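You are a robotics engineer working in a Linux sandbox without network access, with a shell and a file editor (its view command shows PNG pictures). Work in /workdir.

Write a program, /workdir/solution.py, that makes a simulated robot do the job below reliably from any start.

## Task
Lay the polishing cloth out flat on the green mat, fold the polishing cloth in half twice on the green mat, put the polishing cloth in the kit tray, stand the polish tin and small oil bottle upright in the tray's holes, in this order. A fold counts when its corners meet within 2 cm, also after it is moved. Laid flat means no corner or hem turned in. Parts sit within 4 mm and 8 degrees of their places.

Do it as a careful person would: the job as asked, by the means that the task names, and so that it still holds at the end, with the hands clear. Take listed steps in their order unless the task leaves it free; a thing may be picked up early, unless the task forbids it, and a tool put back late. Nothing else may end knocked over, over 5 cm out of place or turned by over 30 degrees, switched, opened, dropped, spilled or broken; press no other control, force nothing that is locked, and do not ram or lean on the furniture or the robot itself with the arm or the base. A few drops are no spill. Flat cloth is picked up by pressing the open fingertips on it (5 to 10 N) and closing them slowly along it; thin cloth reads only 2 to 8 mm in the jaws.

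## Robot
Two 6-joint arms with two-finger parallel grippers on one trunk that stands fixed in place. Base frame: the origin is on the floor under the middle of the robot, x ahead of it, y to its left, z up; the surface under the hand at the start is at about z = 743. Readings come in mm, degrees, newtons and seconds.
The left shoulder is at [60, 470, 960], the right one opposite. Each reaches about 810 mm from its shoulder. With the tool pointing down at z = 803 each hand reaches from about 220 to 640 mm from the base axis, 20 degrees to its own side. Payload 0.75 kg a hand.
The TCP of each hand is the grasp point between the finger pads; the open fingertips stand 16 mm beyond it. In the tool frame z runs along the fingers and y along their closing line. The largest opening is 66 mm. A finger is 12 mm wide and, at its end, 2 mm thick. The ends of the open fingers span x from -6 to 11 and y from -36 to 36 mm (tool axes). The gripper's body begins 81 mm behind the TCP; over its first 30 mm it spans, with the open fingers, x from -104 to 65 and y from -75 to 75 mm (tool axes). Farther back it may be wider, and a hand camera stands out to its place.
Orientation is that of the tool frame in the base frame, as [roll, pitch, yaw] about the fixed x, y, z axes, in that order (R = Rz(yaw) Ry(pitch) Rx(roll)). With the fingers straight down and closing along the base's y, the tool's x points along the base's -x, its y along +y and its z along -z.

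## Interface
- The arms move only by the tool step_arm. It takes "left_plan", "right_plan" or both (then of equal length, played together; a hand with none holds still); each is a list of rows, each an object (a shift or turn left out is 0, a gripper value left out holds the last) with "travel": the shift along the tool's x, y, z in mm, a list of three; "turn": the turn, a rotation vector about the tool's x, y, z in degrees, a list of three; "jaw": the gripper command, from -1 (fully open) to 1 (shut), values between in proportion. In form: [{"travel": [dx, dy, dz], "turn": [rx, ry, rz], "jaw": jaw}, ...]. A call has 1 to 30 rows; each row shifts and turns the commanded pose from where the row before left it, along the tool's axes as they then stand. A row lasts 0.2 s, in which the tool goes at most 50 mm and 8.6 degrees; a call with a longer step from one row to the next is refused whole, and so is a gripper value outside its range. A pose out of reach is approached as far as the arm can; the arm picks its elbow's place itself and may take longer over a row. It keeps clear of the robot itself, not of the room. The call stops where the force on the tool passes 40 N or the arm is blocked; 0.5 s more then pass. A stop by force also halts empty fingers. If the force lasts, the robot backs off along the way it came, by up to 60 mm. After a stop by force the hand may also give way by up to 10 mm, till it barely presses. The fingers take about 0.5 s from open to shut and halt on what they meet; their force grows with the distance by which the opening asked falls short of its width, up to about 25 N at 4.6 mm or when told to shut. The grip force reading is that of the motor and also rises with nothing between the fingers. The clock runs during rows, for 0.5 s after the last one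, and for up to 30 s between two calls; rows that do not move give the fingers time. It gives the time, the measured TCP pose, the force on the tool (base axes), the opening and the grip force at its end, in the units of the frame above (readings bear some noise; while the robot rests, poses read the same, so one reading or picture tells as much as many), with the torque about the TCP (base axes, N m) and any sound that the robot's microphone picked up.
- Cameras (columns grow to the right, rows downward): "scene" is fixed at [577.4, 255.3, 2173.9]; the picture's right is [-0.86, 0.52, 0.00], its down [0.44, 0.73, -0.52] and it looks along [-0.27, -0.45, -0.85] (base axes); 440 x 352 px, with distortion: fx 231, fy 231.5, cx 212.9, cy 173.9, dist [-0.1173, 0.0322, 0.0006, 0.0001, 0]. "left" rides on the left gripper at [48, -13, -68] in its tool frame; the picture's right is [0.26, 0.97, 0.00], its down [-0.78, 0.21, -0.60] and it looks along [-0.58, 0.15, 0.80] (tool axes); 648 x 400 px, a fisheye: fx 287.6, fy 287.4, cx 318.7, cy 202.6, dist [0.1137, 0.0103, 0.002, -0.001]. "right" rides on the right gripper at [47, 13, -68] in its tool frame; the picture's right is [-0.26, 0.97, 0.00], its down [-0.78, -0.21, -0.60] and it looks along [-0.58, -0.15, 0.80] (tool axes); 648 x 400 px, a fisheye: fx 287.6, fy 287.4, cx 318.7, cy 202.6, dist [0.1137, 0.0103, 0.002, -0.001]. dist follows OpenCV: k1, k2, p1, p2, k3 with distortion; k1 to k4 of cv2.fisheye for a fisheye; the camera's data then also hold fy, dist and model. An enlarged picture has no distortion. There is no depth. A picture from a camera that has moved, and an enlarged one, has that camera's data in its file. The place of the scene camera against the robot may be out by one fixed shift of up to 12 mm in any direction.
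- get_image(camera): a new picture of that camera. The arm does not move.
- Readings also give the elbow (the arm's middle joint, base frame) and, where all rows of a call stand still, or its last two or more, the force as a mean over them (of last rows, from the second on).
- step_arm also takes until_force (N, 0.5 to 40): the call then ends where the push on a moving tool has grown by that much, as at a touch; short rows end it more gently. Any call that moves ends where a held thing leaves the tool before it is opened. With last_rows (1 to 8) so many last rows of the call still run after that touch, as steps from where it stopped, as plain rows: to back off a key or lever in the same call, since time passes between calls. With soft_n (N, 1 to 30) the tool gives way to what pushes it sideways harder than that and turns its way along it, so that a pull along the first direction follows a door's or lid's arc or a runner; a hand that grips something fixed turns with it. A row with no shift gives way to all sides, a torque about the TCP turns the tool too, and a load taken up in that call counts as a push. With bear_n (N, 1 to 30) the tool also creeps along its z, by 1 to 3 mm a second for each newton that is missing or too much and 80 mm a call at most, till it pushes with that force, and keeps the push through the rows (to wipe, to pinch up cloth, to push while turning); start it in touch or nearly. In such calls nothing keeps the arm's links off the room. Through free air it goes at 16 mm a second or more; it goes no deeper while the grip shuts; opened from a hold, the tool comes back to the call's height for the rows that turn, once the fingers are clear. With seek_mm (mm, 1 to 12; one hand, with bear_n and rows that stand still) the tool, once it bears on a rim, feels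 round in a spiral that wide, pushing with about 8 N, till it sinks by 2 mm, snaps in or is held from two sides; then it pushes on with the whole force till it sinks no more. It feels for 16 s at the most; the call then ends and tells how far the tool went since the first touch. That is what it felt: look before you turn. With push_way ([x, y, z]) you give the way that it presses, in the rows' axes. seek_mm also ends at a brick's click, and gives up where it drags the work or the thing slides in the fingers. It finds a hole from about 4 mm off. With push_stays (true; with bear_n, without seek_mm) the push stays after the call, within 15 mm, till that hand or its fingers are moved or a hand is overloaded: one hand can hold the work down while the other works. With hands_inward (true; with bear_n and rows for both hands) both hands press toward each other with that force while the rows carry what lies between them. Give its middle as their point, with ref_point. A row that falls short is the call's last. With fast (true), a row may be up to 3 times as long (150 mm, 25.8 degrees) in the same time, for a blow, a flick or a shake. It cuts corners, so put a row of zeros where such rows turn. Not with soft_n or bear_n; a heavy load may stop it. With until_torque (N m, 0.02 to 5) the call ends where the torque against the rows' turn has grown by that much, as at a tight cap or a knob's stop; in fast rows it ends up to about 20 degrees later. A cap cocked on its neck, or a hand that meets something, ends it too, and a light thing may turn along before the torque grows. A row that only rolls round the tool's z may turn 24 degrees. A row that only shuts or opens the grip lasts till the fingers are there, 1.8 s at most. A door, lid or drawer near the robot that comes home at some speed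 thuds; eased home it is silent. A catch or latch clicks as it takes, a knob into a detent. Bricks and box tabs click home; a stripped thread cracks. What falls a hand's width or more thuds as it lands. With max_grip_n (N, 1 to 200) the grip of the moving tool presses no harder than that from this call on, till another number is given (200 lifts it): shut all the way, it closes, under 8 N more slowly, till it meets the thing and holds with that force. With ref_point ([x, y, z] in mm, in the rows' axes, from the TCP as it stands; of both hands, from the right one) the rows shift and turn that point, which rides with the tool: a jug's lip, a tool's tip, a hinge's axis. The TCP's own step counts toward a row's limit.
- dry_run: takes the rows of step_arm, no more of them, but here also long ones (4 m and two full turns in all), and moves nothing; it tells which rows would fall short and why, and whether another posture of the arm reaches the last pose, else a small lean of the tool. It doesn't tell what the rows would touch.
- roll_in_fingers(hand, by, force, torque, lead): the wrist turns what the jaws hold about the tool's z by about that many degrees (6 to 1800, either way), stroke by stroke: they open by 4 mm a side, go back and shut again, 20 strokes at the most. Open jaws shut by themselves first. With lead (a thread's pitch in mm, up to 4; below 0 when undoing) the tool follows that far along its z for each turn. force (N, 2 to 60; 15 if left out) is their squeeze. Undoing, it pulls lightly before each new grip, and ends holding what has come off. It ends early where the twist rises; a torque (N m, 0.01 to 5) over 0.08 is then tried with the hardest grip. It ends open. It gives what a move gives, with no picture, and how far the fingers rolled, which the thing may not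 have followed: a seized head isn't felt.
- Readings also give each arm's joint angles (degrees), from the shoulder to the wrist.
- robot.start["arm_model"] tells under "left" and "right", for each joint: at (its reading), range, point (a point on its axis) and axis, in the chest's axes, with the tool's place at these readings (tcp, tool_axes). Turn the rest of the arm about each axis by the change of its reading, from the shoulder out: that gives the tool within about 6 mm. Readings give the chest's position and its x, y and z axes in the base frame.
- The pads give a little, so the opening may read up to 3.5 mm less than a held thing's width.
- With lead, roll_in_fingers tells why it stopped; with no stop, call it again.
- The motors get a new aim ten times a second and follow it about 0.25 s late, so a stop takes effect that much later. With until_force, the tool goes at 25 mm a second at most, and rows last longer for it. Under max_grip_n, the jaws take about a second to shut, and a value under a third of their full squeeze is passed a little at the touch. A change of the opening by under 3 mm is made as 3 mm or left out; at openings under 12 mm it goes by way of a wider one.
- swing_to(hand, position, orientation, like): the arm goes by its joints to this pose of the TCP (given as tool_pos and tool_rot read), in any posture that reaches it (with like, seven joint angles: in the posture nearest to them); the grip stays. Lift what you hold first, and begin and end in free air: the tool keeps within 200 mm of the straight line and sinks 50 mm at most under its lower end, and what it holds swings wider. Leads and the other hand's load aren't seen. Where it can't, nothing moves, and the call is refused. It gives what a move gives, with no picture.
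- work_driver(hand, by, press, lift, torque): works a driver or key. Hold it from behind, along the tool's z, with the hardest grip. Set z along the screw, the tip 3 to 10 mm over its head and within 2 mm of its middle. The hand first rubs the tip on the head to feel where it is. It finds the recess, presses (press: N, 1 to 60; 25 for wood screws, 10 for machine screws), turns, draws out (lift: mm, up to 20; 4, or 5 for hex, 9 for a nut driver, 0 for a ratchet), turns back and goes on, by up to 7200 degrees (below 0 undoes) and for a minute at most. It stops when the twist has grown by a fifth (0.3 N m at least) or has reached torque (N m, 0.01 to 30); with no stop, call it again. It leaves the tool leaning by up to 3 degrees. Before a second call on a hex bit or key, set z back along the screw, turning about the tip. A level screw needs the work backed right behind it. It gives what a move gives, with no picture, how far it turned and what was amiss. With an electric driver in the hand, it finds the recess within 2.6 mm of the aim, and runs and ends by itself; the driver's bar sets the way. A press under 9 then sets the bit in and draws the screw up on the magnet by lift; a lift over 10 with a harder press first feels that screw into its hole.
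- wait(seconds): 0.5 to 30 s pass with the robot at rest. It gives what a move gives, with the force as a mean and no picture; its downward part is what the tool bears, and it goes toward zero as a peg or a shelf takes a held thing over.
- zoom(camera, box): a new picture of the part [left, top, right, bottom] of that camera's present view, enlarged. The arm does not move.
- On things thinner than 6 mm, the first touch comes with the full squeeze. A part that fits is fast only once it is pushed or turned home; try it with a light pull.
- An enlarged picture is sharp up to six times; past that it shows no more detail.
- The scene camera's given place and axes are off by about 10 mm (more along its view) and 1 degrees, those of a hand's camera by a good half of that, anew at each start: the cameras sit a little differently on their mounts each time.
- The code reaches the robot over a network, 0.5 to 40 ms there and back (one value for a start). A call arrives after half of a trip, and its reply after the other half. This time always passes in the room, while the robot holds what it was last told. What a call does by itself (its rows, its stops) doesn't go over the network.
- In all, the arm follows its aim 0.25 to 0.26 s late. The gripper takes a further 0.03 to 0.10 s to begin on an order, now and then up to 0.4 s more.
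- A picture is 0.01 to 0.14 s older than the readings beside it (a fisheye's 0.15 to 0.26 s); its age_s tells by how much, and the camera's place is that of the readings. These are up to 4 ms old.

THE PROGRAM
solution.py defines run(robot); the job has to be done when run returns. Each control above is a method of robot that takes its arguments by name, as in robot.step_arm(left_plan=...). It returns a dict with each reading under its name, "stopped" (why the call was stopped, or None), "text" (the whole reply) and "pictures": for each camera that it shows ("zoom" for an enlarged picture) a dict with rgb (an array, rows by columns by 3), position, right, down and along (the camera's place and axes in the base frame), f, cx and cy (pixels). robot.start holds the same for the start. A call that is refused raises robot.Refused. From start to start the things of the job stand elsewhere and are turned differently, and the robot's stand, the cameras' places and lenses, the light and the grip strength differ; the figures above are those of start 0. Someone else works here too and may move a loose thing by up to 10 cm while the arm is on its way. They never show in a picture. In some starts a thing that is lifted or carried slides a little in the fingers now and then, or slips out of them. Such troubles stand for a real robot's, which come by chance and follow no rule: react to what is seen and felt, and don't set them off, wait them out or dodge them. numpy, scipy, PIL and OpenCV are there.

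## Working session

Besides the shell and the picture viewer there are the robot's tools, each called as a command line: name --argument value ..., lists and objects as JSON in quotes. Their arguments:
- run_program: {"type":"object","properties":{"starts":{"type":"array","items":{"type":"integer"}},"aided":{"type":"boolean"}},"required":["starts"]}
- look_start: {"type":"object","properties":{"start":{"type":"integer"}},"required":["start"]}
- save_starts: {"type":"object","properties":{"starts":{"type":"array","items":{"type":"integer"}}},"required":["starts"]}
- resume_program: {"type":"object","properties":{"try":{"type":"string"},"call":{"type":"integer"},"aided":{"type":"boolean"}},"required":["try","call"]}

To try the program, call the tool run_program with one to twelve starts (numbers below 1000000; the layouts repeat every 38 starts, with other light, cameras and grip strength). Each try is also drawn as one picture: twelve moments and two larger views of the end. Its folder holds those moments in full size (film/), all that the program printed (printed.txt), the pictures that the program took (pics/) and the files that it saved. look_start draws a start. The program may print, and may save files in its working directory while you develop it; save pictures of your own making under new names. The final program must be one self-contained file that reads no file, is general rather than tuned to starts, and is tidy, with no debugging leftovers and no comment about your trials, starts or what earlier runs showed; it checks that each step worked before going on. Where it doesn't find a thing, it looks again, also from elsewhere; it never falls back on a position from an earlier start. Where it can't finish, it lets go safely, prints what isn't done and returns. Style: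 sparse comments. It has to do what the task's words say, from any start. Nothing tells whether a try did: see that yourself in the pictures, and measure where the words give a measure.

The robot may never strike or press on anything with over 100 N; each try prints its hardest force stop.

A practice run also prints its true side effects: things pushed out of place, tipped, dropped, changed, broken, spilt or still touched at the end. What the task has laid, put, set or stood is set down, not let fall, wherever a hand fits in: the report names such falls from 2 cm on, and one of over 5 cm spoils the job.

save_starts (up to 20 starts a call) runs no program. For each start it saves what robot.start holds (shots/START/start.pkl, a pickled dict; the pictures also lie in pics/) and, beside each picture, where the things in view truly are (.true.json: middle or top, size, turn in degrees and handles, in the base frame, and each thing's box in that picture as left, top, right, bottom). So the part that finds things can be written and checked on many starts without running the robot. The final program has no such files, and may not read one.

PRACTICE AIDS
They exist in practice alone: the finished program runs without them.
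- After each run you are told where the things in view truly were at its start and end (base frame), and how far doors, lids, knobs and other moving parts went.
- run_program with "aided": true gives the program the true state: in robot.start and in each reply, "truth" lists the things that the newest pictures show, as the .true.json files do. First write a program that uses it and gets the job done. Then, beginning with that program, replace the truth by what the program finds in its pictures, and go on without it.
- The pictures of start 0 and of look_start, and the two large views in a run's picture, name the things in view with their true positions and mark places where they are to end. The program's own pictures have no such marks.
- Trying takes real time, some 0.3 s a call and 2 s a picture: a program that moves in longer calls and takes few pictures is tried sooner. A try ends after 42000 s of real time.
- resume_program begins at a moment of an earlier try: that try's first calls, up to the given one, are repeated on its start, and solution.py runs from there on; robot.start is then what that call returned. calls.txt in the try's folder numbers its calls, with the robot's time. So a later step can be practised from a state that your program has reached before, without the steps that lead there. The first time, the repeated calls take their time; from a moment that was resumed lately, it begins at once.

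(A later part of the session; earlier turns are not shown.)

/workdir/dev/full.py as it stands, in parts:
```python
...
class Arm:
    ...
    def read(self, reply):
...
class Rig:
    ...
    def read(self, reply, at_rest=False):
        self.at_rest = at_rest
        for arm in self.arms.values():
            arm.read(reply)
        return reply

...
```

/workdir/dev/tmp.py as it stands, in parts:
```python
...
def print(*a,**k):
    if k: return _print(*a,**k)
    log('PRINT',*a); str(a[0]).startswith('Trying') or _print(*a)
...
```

run_program --starts '[208,209,210,211,212,213,214,215,216,217]' --aided true

```text
start 208: the program ran to its end; ended at 912 s after 594 calls; force stops 0; side effects: none; picture: runs/198_start208/film.png
truly, at the start (base frame, mm): polishing cloth middle [522.0, -119.0, 756.0], its own corners [[451.0, -15.0, 744.0], [534.0, -125.0, 744.0], [637.0, -224.0, 744.0], [450.0, -128.0, 744.0]], 28% lying open; green mat top [543.0, -69.0, 743.0], turned -90.0 degrees; kit tray top [464.0, -454.0, 745.0], turned -90.0 degrees; polish tin middle [521.0, 280.0, 754.0], turned -161.0 degrees; small oil bottle middle [559.0, 209.0, 777.0], turned 171.0 degrees; kit tray middle [503.0, -454.0, 755.0], turned -90.0 degrees; four-slot shelf middle [533.0, 630.0, 746.0], turned -90.0 degrees; three-slot shelf middle [623.0, 630.0, 746.0], turned -90.0 degrees; sample fob middle [704.0, 617.0, 760.0], turned -90.0 degrees; sample fob middle [704.0, 570.0, 760.0], turned -90.0 degrees; sample holder middle [728.0, 640.0, 748.0], turned -90.0 degrees; red sample disc middle [752.0, 639.0, 773.0], turned -90.0 degrees; yellow sample disc middle [752.0, 581.0, 773.0], turned -90.0 degrees
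truly, at the end (base frame, mm): polishing cloth middle [472.0, -451.0, 749.0], its own corners [[558.0, -382.0, 746.0], [559.0, -391.0, 746.0], [561.0, -383.0, 752.0], [559.0, -380.0, 747.0]], 26% lying open; green mat top [543.0, -69.0, 743.0], turned -90.0 degrees; kit tray top [463.0, -454.0, 745.0], turned -90.0 degrees; polish tin middle [615.0, -382.0, 770.0], turned 146.0 degrees; small oil bottle middle [613.0, -536.0, 793.0], turned 80.0 degrees; kit tray middle [502.0, -454.0, 755.0], turned -90.0 degrees; four-slot shelf middle [533.0, 630.0, 746.0], turned -90.0 degrees

start 209: the program ran to its end; ended at 659 s after 432 calls; force stops 0; side effects: none; picture: runs/198_start209/film.png
truly, at the start (base frame, mm): polishing cloth middle [408.0, 20.0, 760.0], its own corners [[395.0, 140.0, 744.0], [404.0, 16.0, 744.0], [458.0, -152.0, 744.0], [355.0, 70.0, 744.0]], 25% lying open; green mat top [393.0, 81.0, 743.0], turned -90.0 degrees; kit tray top [314.0, -304.0, 745.0], turned -90.0 degrees; polish tin middle [299.0, 398.0, 754.0], turned -41.0 degrees; small oil bottle middle [387.0, 363.0, 777.0], turned 111.0 degrees; kit tray middle [353.0, -304.0, 755.0], turned -90.0 degrees
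truly, at the end (base frame, mm): polishing cloth middle [323.0, -296.0, 748.0], its own corners [[246.0, -218.0, 746.0], [254.0, -212.0, 755.0], [253.0, -212.0, 754.0], [250.0, -213.0, 746.0]], 26% lying open; green mat top [393.0, 81.0, 743.0], turned -90.0 degrees; kit tray top [314.0, -304.0, 745.0], turned -90.0 degrees; polish tin middle [463.0, -232.0, 770.0], turned 70.0 degrees; small oil bottle middle [463.0, -386.0, 793.0], turned 25.0 degrees; kit tray middle [353.0, -304.0, 755.0], turned -90.0 degrees; teal dowel middle [340.0, -649.0, 783.0], turned -90.0 degrees; teal dowel middle [302.0, -649.0, 783.0], turned -90.0 degrees; teal dowel middle [378.0, -649.0, 783.0], turned -90.0 degrees; teal dowel middle [416.0, -649.0, 783.0], turned -90.0 degrees; teal dowel middle [454.0, -649.0, 783.0], turned -90.0 degrees; dowel holder middle [378.0, -649.0, 751.0], turned -90.0 degrees

start 210: the program ran to its end; ended at 707 s after 449 calls; force stops 0; side effects: none; picture: runs/198_start210/film.png
truly, at the start (base frame, mm): polishing cloth middle [432.0, 46.0, 760.0], its own corners [[352.0, 112.0, 744.0], [425.0, 29.0, 744.0], [572.0, 14.0, 744.0], [357.0, 48.0, 753.0]], 21% lying open; green mat top [443.0, 81.0, 743.0], turned -90.0 degrees; kit tray top [364.0, -304.0, 745.0], turned -90.0 degrees; polish tin middle [618.0, 404.0, 754.0], turned -167.0 degrees; small oil bottle middle [300.0, 378.0, 777.0], turned -22.0 degrees; kit tray middle [403.0, -304.0, 755.0], turned -90.0 degrees
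truly, at the end (base frame, mm): polishing cloth middle [377.0, -302.0, 748.0], its own corners [[308.0, -214.0, 748.0], [309.0, -215.0, 750.0], [307.0, -214.0, 756.0], [307.0, -220.0, 746.0]], 26% lying open; green mat top [443.0, 81.0, 743.0], turned -90.0 degrees; kit tray top [364.0, -305.0, 745.0], turned -90.0 degrees; polish tin middle [515.0, -232.0, 770.0], turned 130.0 degrees; small oil bottle middle [515.0, -386.0, 793.0], turned -106.0 degrees; kit tray middle [403.0, -305.0, 755.0], turned -90.0 degrees; teal dowel middle [352.0, -649.0, 783.0], turned -90.0 degrees; teal dowel middle [390.0, -649.0, 783.0], turned -90.0 degrees; teal dowel middle [428.0, -649.0, 783.0], turned -90.0 degrees; teal dowel middle [466.0, -649.0, 783.0], turned -90.0 degrees; dowel holder middle [428.0, -649.0, 751.0], turned -90.0 degrees; teal dowel middle [504.0, -649.0, 783.0], turned -90.0 degrees

start 211: the program ran to its end; ended at 981 s after 643 calls; force stops 0; side effects: none; picture: runs/198_start211/film.png
truly, at the start (base frame, mm): polishing cloth middle [471.0, -24.0, 758.0], its own corners [[387.0, 30.0, 744.0], [482.0, -38.0, 744.0], [614.0, -57.0, 756.0], [391.0, -19.0, 745.0]], 24% lying open; green mat top [443.0, -69.0, 743.0], turned -90.0 degrees; kit tray top [364.0, -454.0, 745.0], turned -90.0 degrees; polish tin middle [392.0, 233.0, 754.0], turned -136.0 degrees; small oil bottle middle [477.0, 231.0, 777.0], turned 65.0 degrees; kit tray middle [403.0, -454.0, 755.0], turned -90.0 degrees
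truly, at the end (base frame, mm): polishing cloth middle [365.0, -446.0, 749.0], its own corners [[456.0, -381.0, 757.0], [449.0, -375.0, 749.0], [452.0, -377.0, 748.0], [453.0, -386.0, 746.0]], 26% lying open; green mat top [443.0, -69.0, 743.0], turned -90.0 degrees; kit tray top [364.0, -454.0, 745.0], turned -90.0 degrees; polish tin middle [514.0, -381.0, 770.0], turned 141.0 degrees; small oil bottle middle [515.0, -536.0, 793.0], turned -29.0 degrees; kit tray middle [403.0, -454.0, 755.0], turned -90.0 degrees; four-slot shelf middle [433.0, 630.0, 746.0], turned -90.0 degrees; three-slot shelf middle [523.0, 630.0, 746.0], turned -90.0 degrees

start 212: the program ran to its end; ended at 899 s after 577 calls; force stops 0; side effects: none; picture: runs/198_start212/film.png
truly, at the start (base frame, mm): polishing cloth middle [381.0, -76.0, 761.0], its own corners [[345.0, 15.0, 744.0], [372.0, -71.0, 744.0], [430.0, -204.0, 744.0], [334.0, -20.0, 747.0]], 23% lying open; green mat top [393.0, -19.0, 743.0], turned -90.0 degrees; kit tray top [314.0, -404.0, 745.0], turned -90.0 degrees; polish tin middle [327.0, 305.0, 754.0], turned 53.0 degrees; small oil bottle middle [455.0, 292.0, 777.0], turned -142.0 degrees; kit tray middle [353.0, -404.0, 755.0], turned -90.0 degrees
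truly, at the end (base frame, mm): polishing cloth middle [319.0, -393.0, 749.0], its own corners [[398.0, -315.0, 751.0], [396.0, -317.0, 749.0], [402.0, -322.0, 747.0], [393.0, -314.0, 751.0]], 25% lying open; green mat top [393.0, -19.0, 743.0], turned -90.0 degrees; kit tray top [314.0, -404.0, 745.0], turned -90.0 degrees; polish tin middle [465.0, -332.0, 770.0], turned -7.0 degrees; small oil bottle middle [465.0, -486.0, 793.0], turned 130.0 degrees; kit tray middle [353.0, -404.0, 755.0], turned -90.0 degrees; four-slot shelf middle [383.0, 680.0, 746.0], turned -90.0 degrees; three-slot shelf middle [473.0, 680.0, 746.0], turned -90.0 degrees; teal dowel middle [340.0, -749.0, 783.0], turned -90.0 degrees; teal dowel middle [378.0, -749.0, 783.0], turned -90.0 degrees; teal dowel middle [302.0, -749.0, 783.0], turned -90.0 degrees; teal dowel middle [416.0, -749.0, 783.0], turned -90.0 degrees; teal dowel middle [454.0, -749.0, 783.0], turned -90.0 degrees

start 213: the program ran to its end; ended at 1160 s after 751 calls; force stops 0; side effects: none; picture: runs/198_start213/film.png
truly, at the start (base frame, mm): polishing cloth middle [418.0, -99.0, 761.0], its own corners [[408.0, -14.0, 744.0], [458.0, -117.0, 744.0], [478.0, -229.0, 744.0], [343.0, -60.0, 744.0]], 26% lying open; green mat top [393.0, -19.0, 743.0], turned -90.0 degrees; kit tray top [314.0, -404.0, 745.0], turned -90.0 degrees; polish tin middle [493.0, 284.0, 754.0], turned 113.0 degrees; small oil bottle middle [326.0, 273.0, 777.0], turned 52.0 degrees; kit tray middle [353.0, -404.0, 755.0], turned -90.0 degrees
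truly, at the end (base frame, mm): polishing cloth middle [316.0, -407.0, 749.0], its own corners [[401.0, -336.0, 746.0], [402.0, -345.0, 746.0], [404.0, -337.0, 752.0], [396.0, -333.0, 747.0]], 26% lying open; green mat top [393.0, -19.0, 743.0], turned -90.0 degrees; kit tray top [314.0, -404.0, 745.0], turned -90.0 degrees; polish tin middle [465.0, -331.0, 770.0], turned 41.0 degrees; small oil bottle middle [464.0, -487.0, 793.0], turned -30.0 degrees; kit tray middle [353.0, -404.0, 755.0], turned -90.0 degrees; four-slot shelf middle [383.0, 680.0, 746.0], turned -90.0 degrees; three-slot shelf middle [473.0, 680.0, 746.0], turned -90.0 degrees; yellow sample disc middle [602.0, 631.0, 773.0], turned -90.0 degrees; teal dowel middle [378.0, -749.0, 783.0], turned -90.0 degrees; teal dowel middle [340.0, -749.0, 783.0], turned -90.0 degrees; teal dowel middle [416.0, -749.0, 783.0], turned -90.0 degrees; teal dowel middle [302.0, -749.0, 783.0], turned -90.0 degrees; teal dowel middle [454.0, -749.0, 783.0], turned -90.0 degrees

start 214: the program ran to its end; ended at 1795 s after 1135 calls; force stops 0; side effects: none; picture: runs/198_start214/film.png
truly, at the start (base frame, mm): polishing cloth middle [360.0, -68.0, 759.0], its own corners [[275.0, -16.0, 755.0], [374.0, -51.0, 744.0], [502.0, -116.0, 744.0], [290.0, -100.0, 748.0]], 24% lying open; green mat top [393.0, -19.0, 743.0], turned -90.0 degrees; kit tray top [314.0, -404.0, 745.0], turned -90.0 degrees; polish tin middle [298.0, 292.0, 754.0], turned -139.0 degrees; small oil bottle middle [473.0, 297.0, 777.0], turned -94.0 degrees; kit tray middle [353.0, -404.0, 755.0], turned -90.0 degrees
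truly, at the end (base frame, mm): polishing cloth middle [326.0, -403.0, 749.0], its own corners [[415.0, -338.0, 756.0], [414.0, -336.0, 756.0], [415.0, -338.0, 747.0], [413.0, -342.0, 746.0]], 26% lying open; green mat top [393.0, -19.0, 743.0], turned -90.0 degrees; kit tray top [314.0, -405.0, 745.0], turned -90.0 degrees; polish tin middle [465.0, -333.0, 770.0], turned 161.0 degrees; small oil bottle middle [465.0, -488.0, 793.0], turned -176.0 degrees; kit tray middle [353.0, -405.0, 755.0], turned -90.0 degrees; four-slot shelf middle [383.0, 680.0, 746.0], turned -90.0 degrees; three-slot shelf middle [473.0, 680.0, 746.0], turned -90.0 degrees; yellow sample disc middle [602.0, 631.0, 773.0], turned -90.0 degrees; teal dowel middle [340.0, -749.0, 783.0], turned -90.0 degrees; teal dowel middle [378.0, -749.0, 783.0], turned -90.0 degrees; teal dowel middle [302.0, -749.0, 783.0], turned -90.0 degrees; teal dowel middle [416.0, -749.0, 783.0], turned -90.0 degrees; teal dowel middle [454.0, -749.0, 783.0], turned -90.0 degrees

start 215: the program ran to its end; ended at 1870 s after 1177 calls; force stops 0; side effects: none; picture: runs/198_start215/film.png
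truly, at the start (base frame, mm): polishing cloth middle [459.0, 85.0, 756.0], its own corners [[372.0, 138.0, 744.0], [453.0, 63.0, 744.0], [587.0, 59.0, 749.0], [372.0, 69.0, 744.0]], 25% lying open; green mat top [493.0, 81.0, 743.0], turned -90.0 degrees; kit tray top [414.0, -304.0, 745.0], turned -90.0 degrees; polish tin middle [329.0, 388.0, 754.0], turned 165.0 degrees; small oil bottle middle [512.0, 371.0, 777.0], turned 117.0 degrees; kit tray middle [453.0, -304.0, 755.0], turned -90.0 degrees
truly, at the end (base frame, mm): polishing cloth middle [446.0, 17.0, 745.0], its own corners [[283.0, 173.0, 745.0], [606.0, 179.0, 747.0], [607.0, -146.0, 744.0], [294.0, -133.0, 754.0]], 98% lying open; green mat top [493.0, 81.0, 743.0], turned -90.0 degrees; kit tray top [413.0, -303.0, 745.0], turned -91.0 degrees; polish tin middle [329.0, 388.0, 754.0], turned 165.0 degrees; small oil bottle middle [512.0, 371.0, 777.0], turned 117.0 degrees; kit tray middle [452.0, -303.0, 755.0], turned -91.0 degrees; teal dowel middle [402.0, -649.0, 783.0], turned -90.0 degrees; teal dowel middle [440.0, -649.0, 783.0], turned -90.0 degrees; teal dowel middle [478.0, -649.0, 783.0], turned -90.0 degrees; teal dowel middle [516.0, -649.0, 783.0], turned -90.0 degrees; dowel holder middle [478.0, -649.0, 751.0], turned -90.0 degrees; teal dowel middle [554.0, -649.0, 783.0], turned -90.0 degrees
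Stopped: enough. Not done: fold the polishing cloth and put it in the tray; stand the polish tin in its hole; stand the small oil bottle in its hole.

start 216: the program ran to its end; ended at 737 s after 470 calls; force stops 0; side effects: none; picture: runs/198_start216/film.png
truly, at the start (base frame, mm): polishing cloth middle [347.0, 136.0, 759.0], its own corners [[265.0, 191.0, 744.0], [342.0, 139.0, 744.0], [487.0, 90.0, 744.0], [275.0, 114.0, 744.0]], 27% lying open; green mat top [393.0, 131.0, 743.0], turned -90.0 degrees; kit tray top [314.0, -254.0, 745.0], turned -90.0 degrees; polish tin middle [280.0, 436.0, 754.0], turned 155.0 degrees; small oil bottle middle [506.0, 416.0, 777.0], turned 86.0 degrees; kit tray middle [353.0, -254.0, 755.0], turned -90.0 degrees
truly, at the end (base frame, mm): polishing cloth middle [323.0, -248.0, 749.0], its own corners [[247.0, -166.0, 753.0], [253.0, -166.0, 751.0], [247.0, -169.0, 746.0], [247.0, -166.0, 755.0]], 26% lying open; green mat top [393.0, 131.0, 743.0], turned -90.0 degrees; kit tray top [314.0, -254.0, 745.0], turned -90.0 degrees; polish tin middle [464.0, -183.0, 770.0], turned 38.0 degrees; small oil bottle middle [464.0, -336.0, 793.0], turned 0.0 degrees; kit tray middle [353.0, -254.0, 755.0], turned -90.0 degrees; teal dowel middle [340.0, -599.0, 783.0], turned -90.0 degrees; teal dowel middle [378.0, -599.0, 783.0], turned -90.0 degrees; teal dowel middle [302.0, -599.0, 783.0], turned -90.0 degrees; teal dowel middle [416.0, -599.0, 783.0], turned -90.0 degrees; teal dowel middle [454.0, -599.0, 783.0], turned -90.0 degrees; dowel holder middle [378.0, -599.0, 751.0], turned -90.0 degrees

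start 217: the program ran to its end; ended at 1052 s after 666 calls; force stops 0; side effects: none; picture: runs/198_start217/film.png
truly, at the start (base frame, mm): polishing cloth middle [451.0, 43.0, 757.0], its own corners [[383.0, 105.0, 744.0], [469.0, 57.0, 744.0], [587.0, 0.0, 744.0], [366.0, -7.0, 744.0]], 29% lying open; green mat top [443.0, 31.0, 743.0], turned -90.0 degrees; kit tray top [364.0, -354.0, 745.0], turned -90.0 degrees; polish tin middle [301.0, 299.0, 754.0], turned -111.0 degrees; small oil bottle middle [554.0, 341.0, 777.0], turned 137.0 degrees; kit tray middle [403.0, -354.0, 755.0], turned -90.0 degrees
truly, at the end (base frame, mm): polishing cloth middle [373.0, -353.0, 749.0], its own corners [[298.0, -274.0, 746.0], [302.0, -270.0, 755.0], [303.0, -265.0, 751.0], [307.0, -266.0, 749.0]], 26% lying open; green mat top [443.0, 31.0, 743.0], turned -90.0 degrees; kit tray top [364.0, -354.0, 745.0], turned -90.0 degrees; polish tin middle [515.0, -282.0, 770.0], turned -173.0 degrees; small oil bottle middle [514.0, -437.0, 793.0], turned 38.0 degrees; kit tray middle [403.0, -354.0, 755.0], turned -90.0 degrees; teal dowel middle [352.0, -699.0, 783.0], turned -90.0 degrees; teal dowel middle [390.0, -699.0, 783.0], turned -90.0 degrees; teal dowel middle [428.0, -699.0, 783.0], turned -90.0 degrees; teal dowel middle [466.0, -699.0, 783.0], turned -90.0 degrees; dowel holder middle [428.0, -699.0, 751.0], turned -90.0 degrees; teal dowel middle [504.0, -699.0, 783.0], turned -90.0 degrees; four-slot shelf middle [433.0, 730.0, 746.0], turned -90.0 degrees
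```

```bash
cd /workdir; cat build.sh; wc -l src/*; cat src/i_job.py
```

```text
#!/bin/bash
# joins the parts into dev/full.py
cd /workdir
python3 - <<'P'
import glob
open('dev/full.py','w').write('\n\n'.join(open(f).read() for f in sorted(glob.glob('src/*.py'))))
P
python3 -m py_compile dev/full.py
   152 src/a_geometry.py
   189 src/b_arm.py
   172 src/c_view.py
   368 src/d_rig.py
   238 src/e_clothsight.py
   547 src/f_cloth.py
   158 src/g_kitsight.py
   298 src/h_kit.py
    39 src/i_job.py
  2161 total
# ---------------------------------------------------------------- the job

ROUNDS = 12


def stow_cloth(cloth, kit):
    """Spreads, folds and packs the cloth, and begins anew whenever a check fails."""

    def one_round(limit):
        cloth.unpack(kit.tray)
        patch = cloth.fold_twice(cloth.spread(), limit)
        kit.locate_tray()
        cloth.pack(patch, kit.tray)
        cloth.check_packed(kit.tray, limit)

    # the corners' distance is seen to a few millimetres, so the first rounds keep that much in hand
    for limit in np.linspace(17, 21, ROUNDS):
        if cloth.attempt(one_round, limit):
            return
    raise Failure("the polishing cloth would not stay neatly folded")


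def run(robot):
    rig = Rig(robot)
    open_steps = ["fold the polishing cloth and put it in the tray", *(f"stand the {part.name} in its hole" for part in PARTS)]
    try:
        rig.calibrate()
        kit = KitWork(rig)
        kit.locate(*PARTS)
        kit.locate_tray()
        stow_cloth(ClothWork(rig), kit)
        open_steps.pop(0)
        for part in PARTS:
            kit.stow(part)
            open_steps.pop(0)
    except (Failure, robot.Refused) as failure:
        print(f"Stopped: {failure}. Not done: {'; '.join(open_steps)}.")
    with contextlib.suppress(Failure, robot.Refused):
        rig.withdraw()
```

```bash
cd /workdir; cat src/a_geometry.py src/b_arm.py
```

```text
"""Spread, fold and pack a polishing cloth, then stand the tin and the bottle in the tray.

Places are given in the mat's frame: origin in the middle of its top, x away from the
robot, y to the robot's left, z up, in mm. Hand poses are those of the fingertips.
"""
import collections
import contextlib
import copy
import itertools

import cv2
import numpy as np
from scipy import ndimage
from scipy.interpolate import BPoly
from scipy.optimize import least_squares
from scipy.spatial import cKDTree
from scipy.spatial.transform import Rotation

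HANDS = ("left", "right")
SIDE = {"left": 1, "right": -1}
OTHER = {"left": "right", "right": "left"}
UP = np.array([0.0, 0.0, 1.0])

TIP = 16.0
FULL_GAP = 66.0
MAT_HEIGHT = 743.0
MAT_HALF = np.array([228.0, 238.0])
GRID_PITCH = 20.0
GRID_ORIGIN = np.array([10.0, 0.0])
CLOTH = 326.0


class Failure(Exception):
    """A step that could not be done."""


# ---------------------------------------------------------------- geometry

def unit(v):
    v = np.asarray(v, float)
    return v / (np.linalg.norm(v, axis=-1, keepdims=True) + 1e-12)


def norm(v):
    return np.linalg.norm(v, axis=-1)


def perp(v):
    return np.stack([-v[..., 1], v[..., 0]], -1)


def heading(degrees):
    a = np.radians(degrees)
    return np.stack([np.cos(a), np.sin(a)], -1)


def bearing(v):
    return np.degrees(np.arctan2(v[..., 1], v[..., 0]))


def wrap(degrees):
    return (degrees + 180.0) % 360.0 - 180.0


def at(xy, z):
    return np.array([xy[0], xy[1], z], float)


def ring_of(centre, radius, z=0.0):
    return np.c_[centre[:2] + radius * heading(np.arange(0, 360, 30)), np.full(12, z)]


def box_of(centre, half):
    return np.array([at(centre[:2] + np.multiply(half, k), 0) for k in itertools.product((-1, 0, 1), repeat=2)])


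def hull_of(points, margin):
    """Twelve points round the given ones, so far outside them."""
    ways = heading(np.arange(15, 360, 30))
    return np.c_[points[np.argmax(points[:, :2] @ ways.T, 0), :2] + margin * ways, np.zeros(12)]


def turn_about(axis, degrees):
    """Rotation matrices about a coordinate axis, for any shape of angles."""
    a = np.radians(degrees)
    i, j = (axis + 1) % 3, (axis + 2) % 3
    R = np.zeros(np.shape(a) + (3, 3))
    R[..., axis, axis] = 1
    R[..., i, i] = R[..., j, j] = np.cos(a)
    R[..., j, i] = np.sin(a)
    R[..., i, j] = -np.sin(a)
    return R


def rot_y(degrees):
    return turn_about(1, degrees)


def rot_z(degrees):
    return turn_about(2, degrees)


def rot_vec(degrees):
    return Rotation.from_rotvec(degrees, degrees=True).as_matrix()


def vec_rot(R):
    return Rotation.from_matrix(R).as_rotvec(degrees=True)


def frame(p, R=np.eye(3)):
    T = np.zeros(np.broadcast_shapes(np.shape(p)[:-1], np.shape(R)[:-2]) + (4, 4))
    T[..., :3, :3], T[..., :3, 3], T[..., 3, 3] = R, p, 1
    return T


def shifted(T, by):
    return frame(T[..., :3, 3] + by, T[..., :3, :3])


def apply(T, points):
    return np.asarray(points, float) @ T[:3, :3].T + T[:3, 3]


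def between(A, B, t):
    R = A[:3, :3] @ rot_vec(t * vec_rot(A[:3, :3].T @ B[:3, :3]))
    return frame(A[:3, 3] + t * (B[:3, 3] - A[:3, 3]), R)


def along(way, marks):
    """Poses at fractional indices into a list of poses."""
    return np.array([between(way[int(m)], way[int(m) + 1], m % 1) for m in marks - 1e-9])


def leg_lengths(ways, step, turn):
    """How many steps of this size and turn each leg of the hands' ways takes."""
    return np.max([[max(norm(B[:3, 3] - A[:3, 3]) / step, norm(vec_rot(A[:3, :3].T @ B[:3, :3])) / turn, 1e-3)
                    for A, B in zip(way, way[1:])] for way in ways.values()], 0)


def hand_pose(p, yaw, tilt=0.0):
    """Fingertips at p, level with each other, pointing down and by tilt toward yaw."""
    return frame(p, rot_z(yaw) @ rot_y(180.0 - np.asarray(tilt, float)))


def climb(score, start, scales, steps):
    """Searches ever finer grids for the values that score best; returns them and their score."""
    grid = np.array(list(itertools.product(*[np.arange(-2, 3) * s if s else [0] for s in scales])))
    for step in steps:
        scores = score(start + step * grid, step)
        start = start + step * grid[np.argmax(scores - 1e-4 * norm(grid))]
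    return start, scores.max()
# ---------------------------------------------------------------- arms

class Arm:
    """Kinematics of one arm, as read and as calibrated against the mat."""

    # joint offsets, camera mount shift and turn, sag of shoulder and elbow
    PRIOR = np.array([1.2, 1, 1, 3, 2, 3, 6, 6, 10, 0.5, 0.5, 0.5, 0.3, 0.3])
    # balls (x, y, z from the fingertips, radius) that cover the hand; the first two are the fingers
    BALLS = np.array([[0, 16, -24, 22], [0, -16, -24, 22], [0, 25, -68, 34], [0, -25, -68, 34],
                      [0, 42, -116, 42], [0, -42, -116, 42], [0, 0, -166, 48], [0, 0, -216, 48],
                      [-76, 0, -108, 40], [40, 0, -98, 28]], float)
    RADII = np.r_[BALLS[:, 3], [55] * 4]
    # the robot keeps the other arm this much farther off the wrist
    BERTHS = np.array([0, 0, 0, 0, 0, 0, 3, 3, 0, 0, 11, 0, 0, 0])
    # how far each joint stays off its command: degrees, degrees per burden, degrees per N m
    FRICTION = np.array([0.3, 0.0, 0.25, 0.15, 0.13, 0.33])
    DRAG = np.array([0.0, 0.55, 0.27, 0.0, 0.0, 0.0])
    SAG = np.array([0.0, 0.95, 0.6, 0.0, 0.0, 0.0])
    SOFTNESS = np.array([0.3, 0.28, 0.24, 0.6, 0.24, 0.0])
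    # the joint motion that hardly moves the hand when the arm is nearly straight
    STRETCH = np.array([0.0, -0.5, 1.0, 0.0, -0.5, 0.0])

    def __init__(self, hand, start):
        model = start["arm_model"][hand]
        points = np.array(model["point"])
        upper = points[3] - points[1]
        self.hand = hand
        self.spin = np.sign(model["axis"][0][2])
        self.shoulder = points[1] + np.round(start["chest position"])
        self.links = norm(upper), norm(points[5] - points[3]), norm(model["tcp"] - points[5]) + TIP
        self.crook = np.degrees(np.arccos(upper[2] / norm(upper))) - model["at"][1]
        self.stops = np.delete(model["range"], 2, 0).T
        self.low = np.maximum(self.stops[0] + 4, [-120, -30, 32, -100, 14, -168])
        self.high = np.minimum(self.stops[1] - 2, [120, 70, 165, 100, 124, 168])
        self.base = np.eye(4)
        self.errors = np.zeros(len(self.PRIOR))
        self.read(start)
        self.mount = np.linalg.inv(self.chain(self.joints)) @ camera_frame(start["pictures"][hand])
        self.command = self.joints - 0.7 * self.SAG * self.burden(self.joints)
        self.goal = self.joints.copy()
        self.lead = np.zeros(6)
        self.bias = np.zeros(6)

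    def read(self, reply):
        key = self.hand + "_"
        if key + "tool_pos" not in reply:
            return
        R = Rotation.from_euler("xyz", reply[key + "tool_rot"], degrees=True).as_matrix()
        self.joints = self.unchain(frame(reply[key + "tool_pos"] + TIP * R[:, 2], R))
        self.force = np.array(reply.get(key + "mean force", reply[key + "wrist_force"]))
        self.posture = list(reply[key + "joint angles"])
        self.gap = reply[key + "finger_gap"]

    def chain(self, q):
        """Fingertip pose in the base frame for joint angles q."""
        q = np.moveaxis(q, -1, 0)
        swivel = rot_z(self.spin * q[0])
        upper = swivel @ rot_y(q[1] + self.crook)
        fore = swivel @ rot_y(q[1] + q[2])
        tool = fore @ rot_z(self.spin * q[3]) @ rot_y(q[4]) @ rot_z(self.spin * q[5])
        tip = sum(R[..., 2] * length for R, length in zip((upper, fore, tool), self.links))
        return frame(self.shoulder + tip, tool)

    def tool(self, q):
        return self.chain(q) @ frame(-TIP * UP)

    def unchain(self, T):
        """Joint angles for fingertip poses in the base frame; out of reach the arm is straight."""
        a, b, c = self.links
        wrist = T[..., :3, 3] - c * T[..., :3, 2] - self.shoulder
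        bend = np.arccos(np.clip((norm(wrist) ** 2 - a * a - b * b) / (2 * a * b), -1, 1))
        lean = np.arctan2(norm(wrist[..., :2]), wrist[..., 2])
        lean = lean - np.arctan2(b * np.sin(bend), a + b * np.cos(bend))
        swivel, lean, bend = bearing(wrist), np.degrees(lean), np.degrees(bend)
        M = np.swapaxes(rot_z(swivel) @ rot_y(lean + bend), -1, -2) @ T[..., :3, :3]
        pitch = np.degrees(np.arccos(np.clip(M[..., 2, 2], -1, 1)))
        roll = np.degrees(np.arctan2(M[..., 2, 1], -M[..., 2, 0]))
        return np.stack([self.spin * swivel, lean - self.crook, bend + self.crook,
                         self.spin * bearing(M[..., 2]), pitch, self.spin * roll], -1)

    def burden(self, q):
        """How heavily the arm's weight bears on each joint."""
        load = np.zeros(q.shape)
        load[..., 2] = np.sin(np.radians(q[..., 1] + q[..., 2]))
        load[..., 1] = np.sin(np.radians(q[..., 1] + self.crook)) + 0.7 * load[..., 2]
        return load

    def offsets(self, q):
        return self.errors[:6] + np.r_[0, self.errors[12:], 0, 0, 0] * (self.burden(q) - [0, 1.4, 0.9, 0, 0, 0])

    def aim(self, q, press):
        """The command that takes the joints on to q, and there presses down with so many newtons."""
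        self.lead = self.lead + np.minimum(np.abs(q - self.goal) / 0.4, 1) * (np.sign(q - self.goal) - self.lead)
        self.goal = q
        burden = self.burden(q)
        levers = np.degrees(self.chain(q) - self.chain(q + np.eye(6)))[:, 2, 3] / 1000
        friction = self.lead * (self.FRICTION + self.DRAG * np.abs(burden))
        command = q + self.bias + friction - self.SAG * burden + self.SOFTNESS * levers * press
        return np.clip(command, self.stops[0] + 0.4, self.stops[1] - 0.4)

    def place(self, q):
        """True fingertip pose in the mat's frame for the readings q."""
        return self.base @ self.chain(q + self.offsets(q))

    def solve(self, T):
        q = self.unchain(np.linalg.inv(self.base) @ T)
        return q - self.offsets(q)

    def margin(self, T, roll=True):
        """Degrees by which poses keep off joint limits and singular postures."""
        q = self.solve(T)
        return np.minimum(q - self.low, self.high - q)[..., :5 + roll].min(-1)

    def within_limits(self, way):
        """The poses of a way that begins here, with each joint held back at its limit."""
        q = np.degrees(np.unwrap(np.radians(np.vstack([self.goal, self.solve(way)])), axis=0))
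        return self.place(np.clip(q[1:], self.low - 1, self.high + 1))

    def balls(self, q):
        """Centres of the balls that cover hand and forearm."""
        T = self.place(q)
        hand = self.BALLS[:, :3] @ np.swapaxes(T[..., :3, :3], -1, -2) + T[..., None, :3, 3]
        forearm = (rot_z(self.spin * q[..., 0]) @ rot_y(q[..., 1] + q[..., 2]))[..., None, :, 2]
        return np.concatenate([hand, hand[..., 7:8, :] - forearm * np.arange(60, 250, 60)[:, None]], -2)

    @property
    def home(self):
        p = at(self.root + [290, -SIDE[self.hand] * 90], 250)
        return hand_pose(p, self.outward(p))

    @property
    def eye(self):
        return self.mount @ frame(self.errors[6:9], rot_vec(self.errors[9:12]))

    @property
    def pose(self):
        return self.place(self.joints)

    @property
    def target(self):
        return self.place(self.goal)

    @property
    def root(self):
        return apply(self.base, self.shoulder)[:2]

    def outward(self, p):
        return bearing(np.asarray(p)[..., :2] - self.root)


class Calibration:
    """Fits the robot's stand, joint offsets and camera mounts to views of the mat."""

    STAND = np.array([-450.0, -30.0, -MAT_HEIGHT, 0.0])
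    STAND_PRIOR = np.array([300.0, 300.0, 1.0, 1.0])
    FLOOR = np.diag(np.square([0.6] * 3 + [0.15] * 3))

    def __init__(self, arms):
        self.arms = arms
        self.shots = {hand: [] for hand in HANDS}
        self.state = np.zeros(4 + 2 * len(Arm.PRIOR))
        self.assign(self.state)

    def assign(self, state):
        stand = self.STAND + self.STAND_PRIOR * state[:4]
        for hand, errors in zip(HANDS, state[4:].reshape(2, -1)):
            self.arms[hand].base = frame(stand[:3], rot_z(stand[3]))
            self.arms[hand].errors = Arm.PRIOR * errors

    def add(self, hand, camera, covariance):
        weight = np.linalg.cholesky(np.linalg.inv(covariance + self.FLOOR)).T
        self.shots[hand].append((self.arms[hand].joints, camera, weight))

    def fit(self):
        shots = {hand: [np.array(column) for column in zip(*rows)]
                 for hand, rows in self.shots.items() if rows}

        def residuals(state):
            self.assign(state)
            out = [state]
            for hand, (joints, cameras, weights) in shots.items():
                model = self.arms[hand].place(joints) @ self.arms[hand].eye
                turn = vec_rot(model[:, :3, :3] @ np.swapaxes(cameras[:, :3, :3], 1, 2))
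                miss = np.einsum("nij,nj->ni", weights, np.c_[(model - cameras)[:, :3, 3], turn])
                out.append((miss / (1 + (norm(miss)[:, None] / 6) ** 2) ** 0.25).ravel())
            return np.concatenate(out)

        self.state = least_squares(residuals, self.state, method="lm", ftol=1e-3).x
        self.assign(self.state)
```

```bash
cd /workdir; cp -r src src_198; grep -n "\.force" src/*.py dev/hook.py | head; sed -i '/self.force = np.array/d' src/b_arm.py; ./build.sh; python3 - <<'P'
import ast,re,collections
s=open('dev/full.py').read()
t=ast.parse(s)
words=collections.Counter(re.findall(r'[A-Za-z_][A-Za-z_0-9]*',re.sub(r'#.*','',re.sub(r'""".*?"""','',s,flags=re.S))))
loads=collections.Counter(); attrs=collections.Counter()
for n in ast.walk(t):
    if isinstance(n,ast.Name) and isinstance(n.ctx,ast.Load): loads[n.id]+=1
    if isinstance(n,ast.Attribute) and isinstance(n.ctx,ast.Load): attrs[n.attr]+=1
for n in ast.walk(t):
    if isinstance(n,(ast.FunctionDef,ast.ClassDef)) and not loads[n.name] and not attrs[n.name]: print('unused def',n.name,n.lineno)
    if isinstance(n,ast.Attribute) and isinstance(n.ctx,ast.Store) and not attrs[n.attr]: print('unused attr',n.attr,n.lineno)
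    if isinstance(n,ast.Name) and isinstance(n.ctx,ast.Store) and not loads[n.id] and not attrs[n.id] and n.id!='_': print('unused name',n.id,n.lineno)
    if isinstance(n,(ast.Import,ast.ImportFrom)):
        for a in n.names:
            if not loads[(a.asname or a.name)]: print('unused import',a.name)
for f in ast.walk(t):
    if isinstance(f,ast.FunctionDef):
        L={n.id for n in ast.walk(f) if isinstance(n,ast.Name) and isinstance(n.ctx,ast.Load)}
        S={n.id for n in ast.walk(f) if isinstance(n,ast.Name) and isinstance(n.ctx,ast.Store)}
        A={a.arg for a in f.args.args}
        for x in (S|A)-L-{'_','self'}: print('local unused',f.name,x,f.lineno)
import builtins
defined={n.id for n in ast.walk(t) if isinstance(n,ast.Name) and isinstance(n.ctx,ast.Store)}|{n.name for n in ast.walk(t) if isinstance(n,(ast.FunctionDef,ast.ClassDef))}|{n.arg for n in ast.walk(t) if isinstance(n,ast.arg)}|{(a.asname or a.name) for n in ast.walk(t) if isinstance(n,(ast.Import,ast.ImportFrom)) for a in n.names}|set(dir(builtins))
print('undefined',set(loads)-defined)
print(max(len(l) for l in s.splitlines()))
P
grep -n "print(\|truth\|open(\|imwrite" dev/full.py; grep -n "#" dev/full.py | cut -c1-170
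```

```text
src/b_arm.py:50:        self.force = np.array(reply.get(key + "mean force", reply[key + "wrist_force"]))
dev/hook.py:98:traced(Rig,'jaws',lambda s,r,H,*a:[(h[0],(s.arms[h].pose-s.arms[h].target)[:3,3],s.arms[h].force.round(),s.arms[h].gap,SPY.last[h+'_grip_force']) for h in H])
dev/hook.py:105:            m=self.arms[h]; pickle.dump(dict(n=SPY.n,h=h,cmd=m.command,q=m.joints,goal=m.goal,lead=m.lead,F=m.force,gap=m.gap,T=m.target,P=m.pose,stop=r,rows=np.array(joints[h]),by=[x.name for x in traceback.extract_stack()[-7:-1]]),f)
dev/hook.py:136:for _n in('grasp','carry','set_down','insert'): traced(KitWork,_n,lambda s,r,h,*a:(h,r,s.arms[h].gap,s.arms[h].pose[:3,3],s.arms[h].force))
unused def __init__ 177
unused def __init__ 311
unused def __init__ 373
unused def __init__ 399
unused def __init__ 529
unused def __init__ 906
unused def __init__ 985
unused def __init__ 1043
unused def __init__ 1166
unused def __init__ 1706
unused def __init__ 1852
undefined {'failure'}
145
1357:            print("Trying again:", failure)
2133:                print("Trying again:", failure)
2174:        print(f"Stopped: {failure}. Not done: {'; '.join(open_steps)}.")
37:# ---------------------------------------------------------------- geometry
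155:# ---------------------------------------------------------------- arms
160:    # joint offsets, camera mount shift and turn, sag of shoulder and elbow
162:    # balls (x, y, z from the fingertips, radius) that cover the hand; the first two are the fingers
167:    # the robot keeps the other arm this much farther off the wrist
169:    # how far each joint stays off its command: degrees, degrees per burden, degrees per N m
174:    # the joint motion that hardly moves the hand when the arm is nearly straight
345:# ---------------------------------------------------------------- pictures
519:# ---------------------------------------------------------------- moving and looking
524:    # the upper front edge of the robot's plate, and the upper front left corner of its trunk
864:        # x and y of the point looked at, distance, turn from the arm's direction, slant
889:# ---------------------------------------------------------------- seeing the cloth
1129:# ---------------------------------------------------------------- handling the cloth
1131:# a pinch: how far its middle lies inside the edge, the jaws' gap, and the force on the mat
1138:# a fold: the bearing from the lower half to the upper, the hands' tilts and pinch, how far the cloth hangs below
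1139:# them, the place and bearing with which it ends, the sides where corners meet, and the length that its bend takes up
1155:    # how far the hands lean when they draw the cloth along, with the fingertips leading
1157:    # how far the hand rolls to get one finger under the folded cloth
1159:    # how far from a corner its hem is pinched
1161:    # the skew left in the open cloth, since the bottom layer falls back a little in the second fold
1163:    # the way of a crease that is laid down with all layers trailing taut: distance to go and height, in hangs
1343:            # the robot also reports a loss where cloth merely settles in the jaws
1629:        # with the fingertips leading, the layers stay equally taut
1678:# ---------------------------------------------------------------- seeing the kit
1769:# rings by colour: height, radius, and arc to either side of the direction toward the camera
1838:# ---------------------------------------------------------------- packing the tin and the bottle
1846:    # where to look, in turn: middle and half size
1849:    # how high over everything a part is carried: it may slide down in the jaws
2138:# ---------------------------------------------------------------- the job
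2153:    # the corners' distance is seen to a few millimetres, so the first rounds keep that much in hand
```

```bash
cd /workdir/dev; python3 t157.py 198 | cut -c1-220 | tail -60
```

```text
198_208 <the cloth slipped, or an a@162> flat@354 n7 u0.72 S5 (15 V15)@379 P[-9 2 6 1|1 -2 -1 2|2 10]M15 (13 V13)@416 P[-9 2 6 1|1 -2 -2 2|2 6]M15 (12 V11)@436 T[-7 2 4 1|0 -2 0 2|4 9]M11 (11 V9)@467 END@594 t912 r1665
198_209 flat@178 n2 u0.79 S4 (8 V8)@203 P[-5 1 3 1|5 1 -3 -3|9 10]M14 (15 V15)@234 P[-5 1 3 1|4 1 -4 -1|8 8]M13 (13 V13)@254 T[-4 1 2 2|5 1 -2 -3|11 12]M13 (15 V13)@285 END@432 t658 r1084
198_210 flat@202 n2 u0.61 S7 (15 V9)@227 P[-7 1 2 4|-1 0 -1 2|5 13]M16 (15 V15)@259 P[-7 1 2 4|-1 -1 -1 3|4 10]M14 (12 V11)@279 T[-4 2 0 2|0 0 -1 1|7 13]M12 (7 V1)@310 END@449 t707 r1147
198_211 flat@271 n3 u0.79 S7 (23 V16)@296 
   flat@380 n2 u0.79 S9 (15 V15)@405 P[-8 4 6 -1|1 -2 -4 5|2 15]M17 (16 V16)@436 P[-8 4 5 -2|2 -1 -4 4|1 9]M15 (15 V15)@456 T[-6 3 4 -2|0 -1 -3 3|6 14]M12 (15 V9)@495 END@643 t981 r1706
198_212 flat@169 n2 u0.56 S10 (27 V26)@198 
   flat@322 n3 u0.90 S14 (13 V13)@347 P[-5 0 3 2|4 -2 1 -3|7 9]M13 (13 V13)@385 P[-5 1 3 1|4 -2 0 -2|5 7]M11 (10 V10)@405 T[-5 0 2 3|4 0 0 -4|8 8]M13 (11 V7)@435 END@577 t899 r1596
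198_213 flat@122 n1 u0.66 S5 (12 V12)@147 P[-9 -9 4 13|-12 -8 3 16|1 1]M36 (177 V55)@183 (177 V55)@183 
   flat@336 n3 u0.54 S6 (26 V22)@361 
   flat@526 n3 u0.85 S7 (18 V18)@551 P[-10 2 5 3|3 -2 -5 4|1 11]M17 (15 V15)@583 P[-11 3 5 3|3 -1 -5 3|1 6]M17 (16 V15)@603 T[-7 2 5 1|2 0 -5 3|4 9]M14 (13 V7)@634 END@751 t1160 r2143
198_214 flat@204 n2 u0.54 S8 (11 V7)@229 P[-46 -6 14 38|-15 -1 1 16|1 1]M89 (106 V103)@265 (106 V103)@265 
   flat@610 n8 u0.46 S7 (12 V8)@639 P[-12 7 6 -1|-1 -8 -1 10|8 8]M20 (25 V21)@673 (25 V21)@673 
   flat@861 n3 u0.76 S3 (9 V9)@890 P[-7 1 4 1|-2 1 0 2|12 12]M16 (14 V14)@921 P[-7 0 5 2|-3 0 0 3|11 11]M16 (14 V14)@941 T[-4 0 3 0|-1 1 0 1|13 13]M12 (12 V7)@976 END@1135 t1794 r3450
198_215 <no clear way for the arms@177> <the fingers did not take t@235> flat@296 n3 u0.92 S7 (19 V19)@321 P[-10 3 6 2|7 3 -11 1|2 12]M25 (18 V16)@358 P[-11 3 6 1|8 4 -12 0|1 9]M26 (15 V14)@378 T[-8 2 5 2|7 3 -13 2|3 11]
   flat@1011 n13 u0.95 S5 (19 V19)@1036 P[-6 7 1 -2|-7 -11 6 12|1 3]M24 (37 V13)@1072 (37 V13)@1072 
   <Stopped: enough. Not done:@1175> END@1176 t1870 r3834
198_216 flat@253 n2 u0.60 S4 (9 V8)@278 P[-4 1 3 0|0 -6 2 4|9 9]M11 (13 V13)@310 P[-4 2 2 0|0 -6 2 4|6 7]M11 (15 V11)@330 T[-2 1 1 1|2 -4 2 2|10 12]M9 (17 V4)@361 END@470 t737 r1302
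198_217 flat@235 n3 u0.55 S9 (15 V12)@264 <the pinch at the hems left@274> 
   flat@425 n2 u0.52 S11 (15 V15)@454 P[-9 3 5 1|3 -5 1 2|6 9]M16 (14 V12)@490 P[-9 4 5 0|3 -6 0 3|3 7]M16 (14 V11)@510 T[-5 3 4 -1|4 -5 0 0|8 12]M12 (10 V7)@541 END@666 t1052 r1886
```

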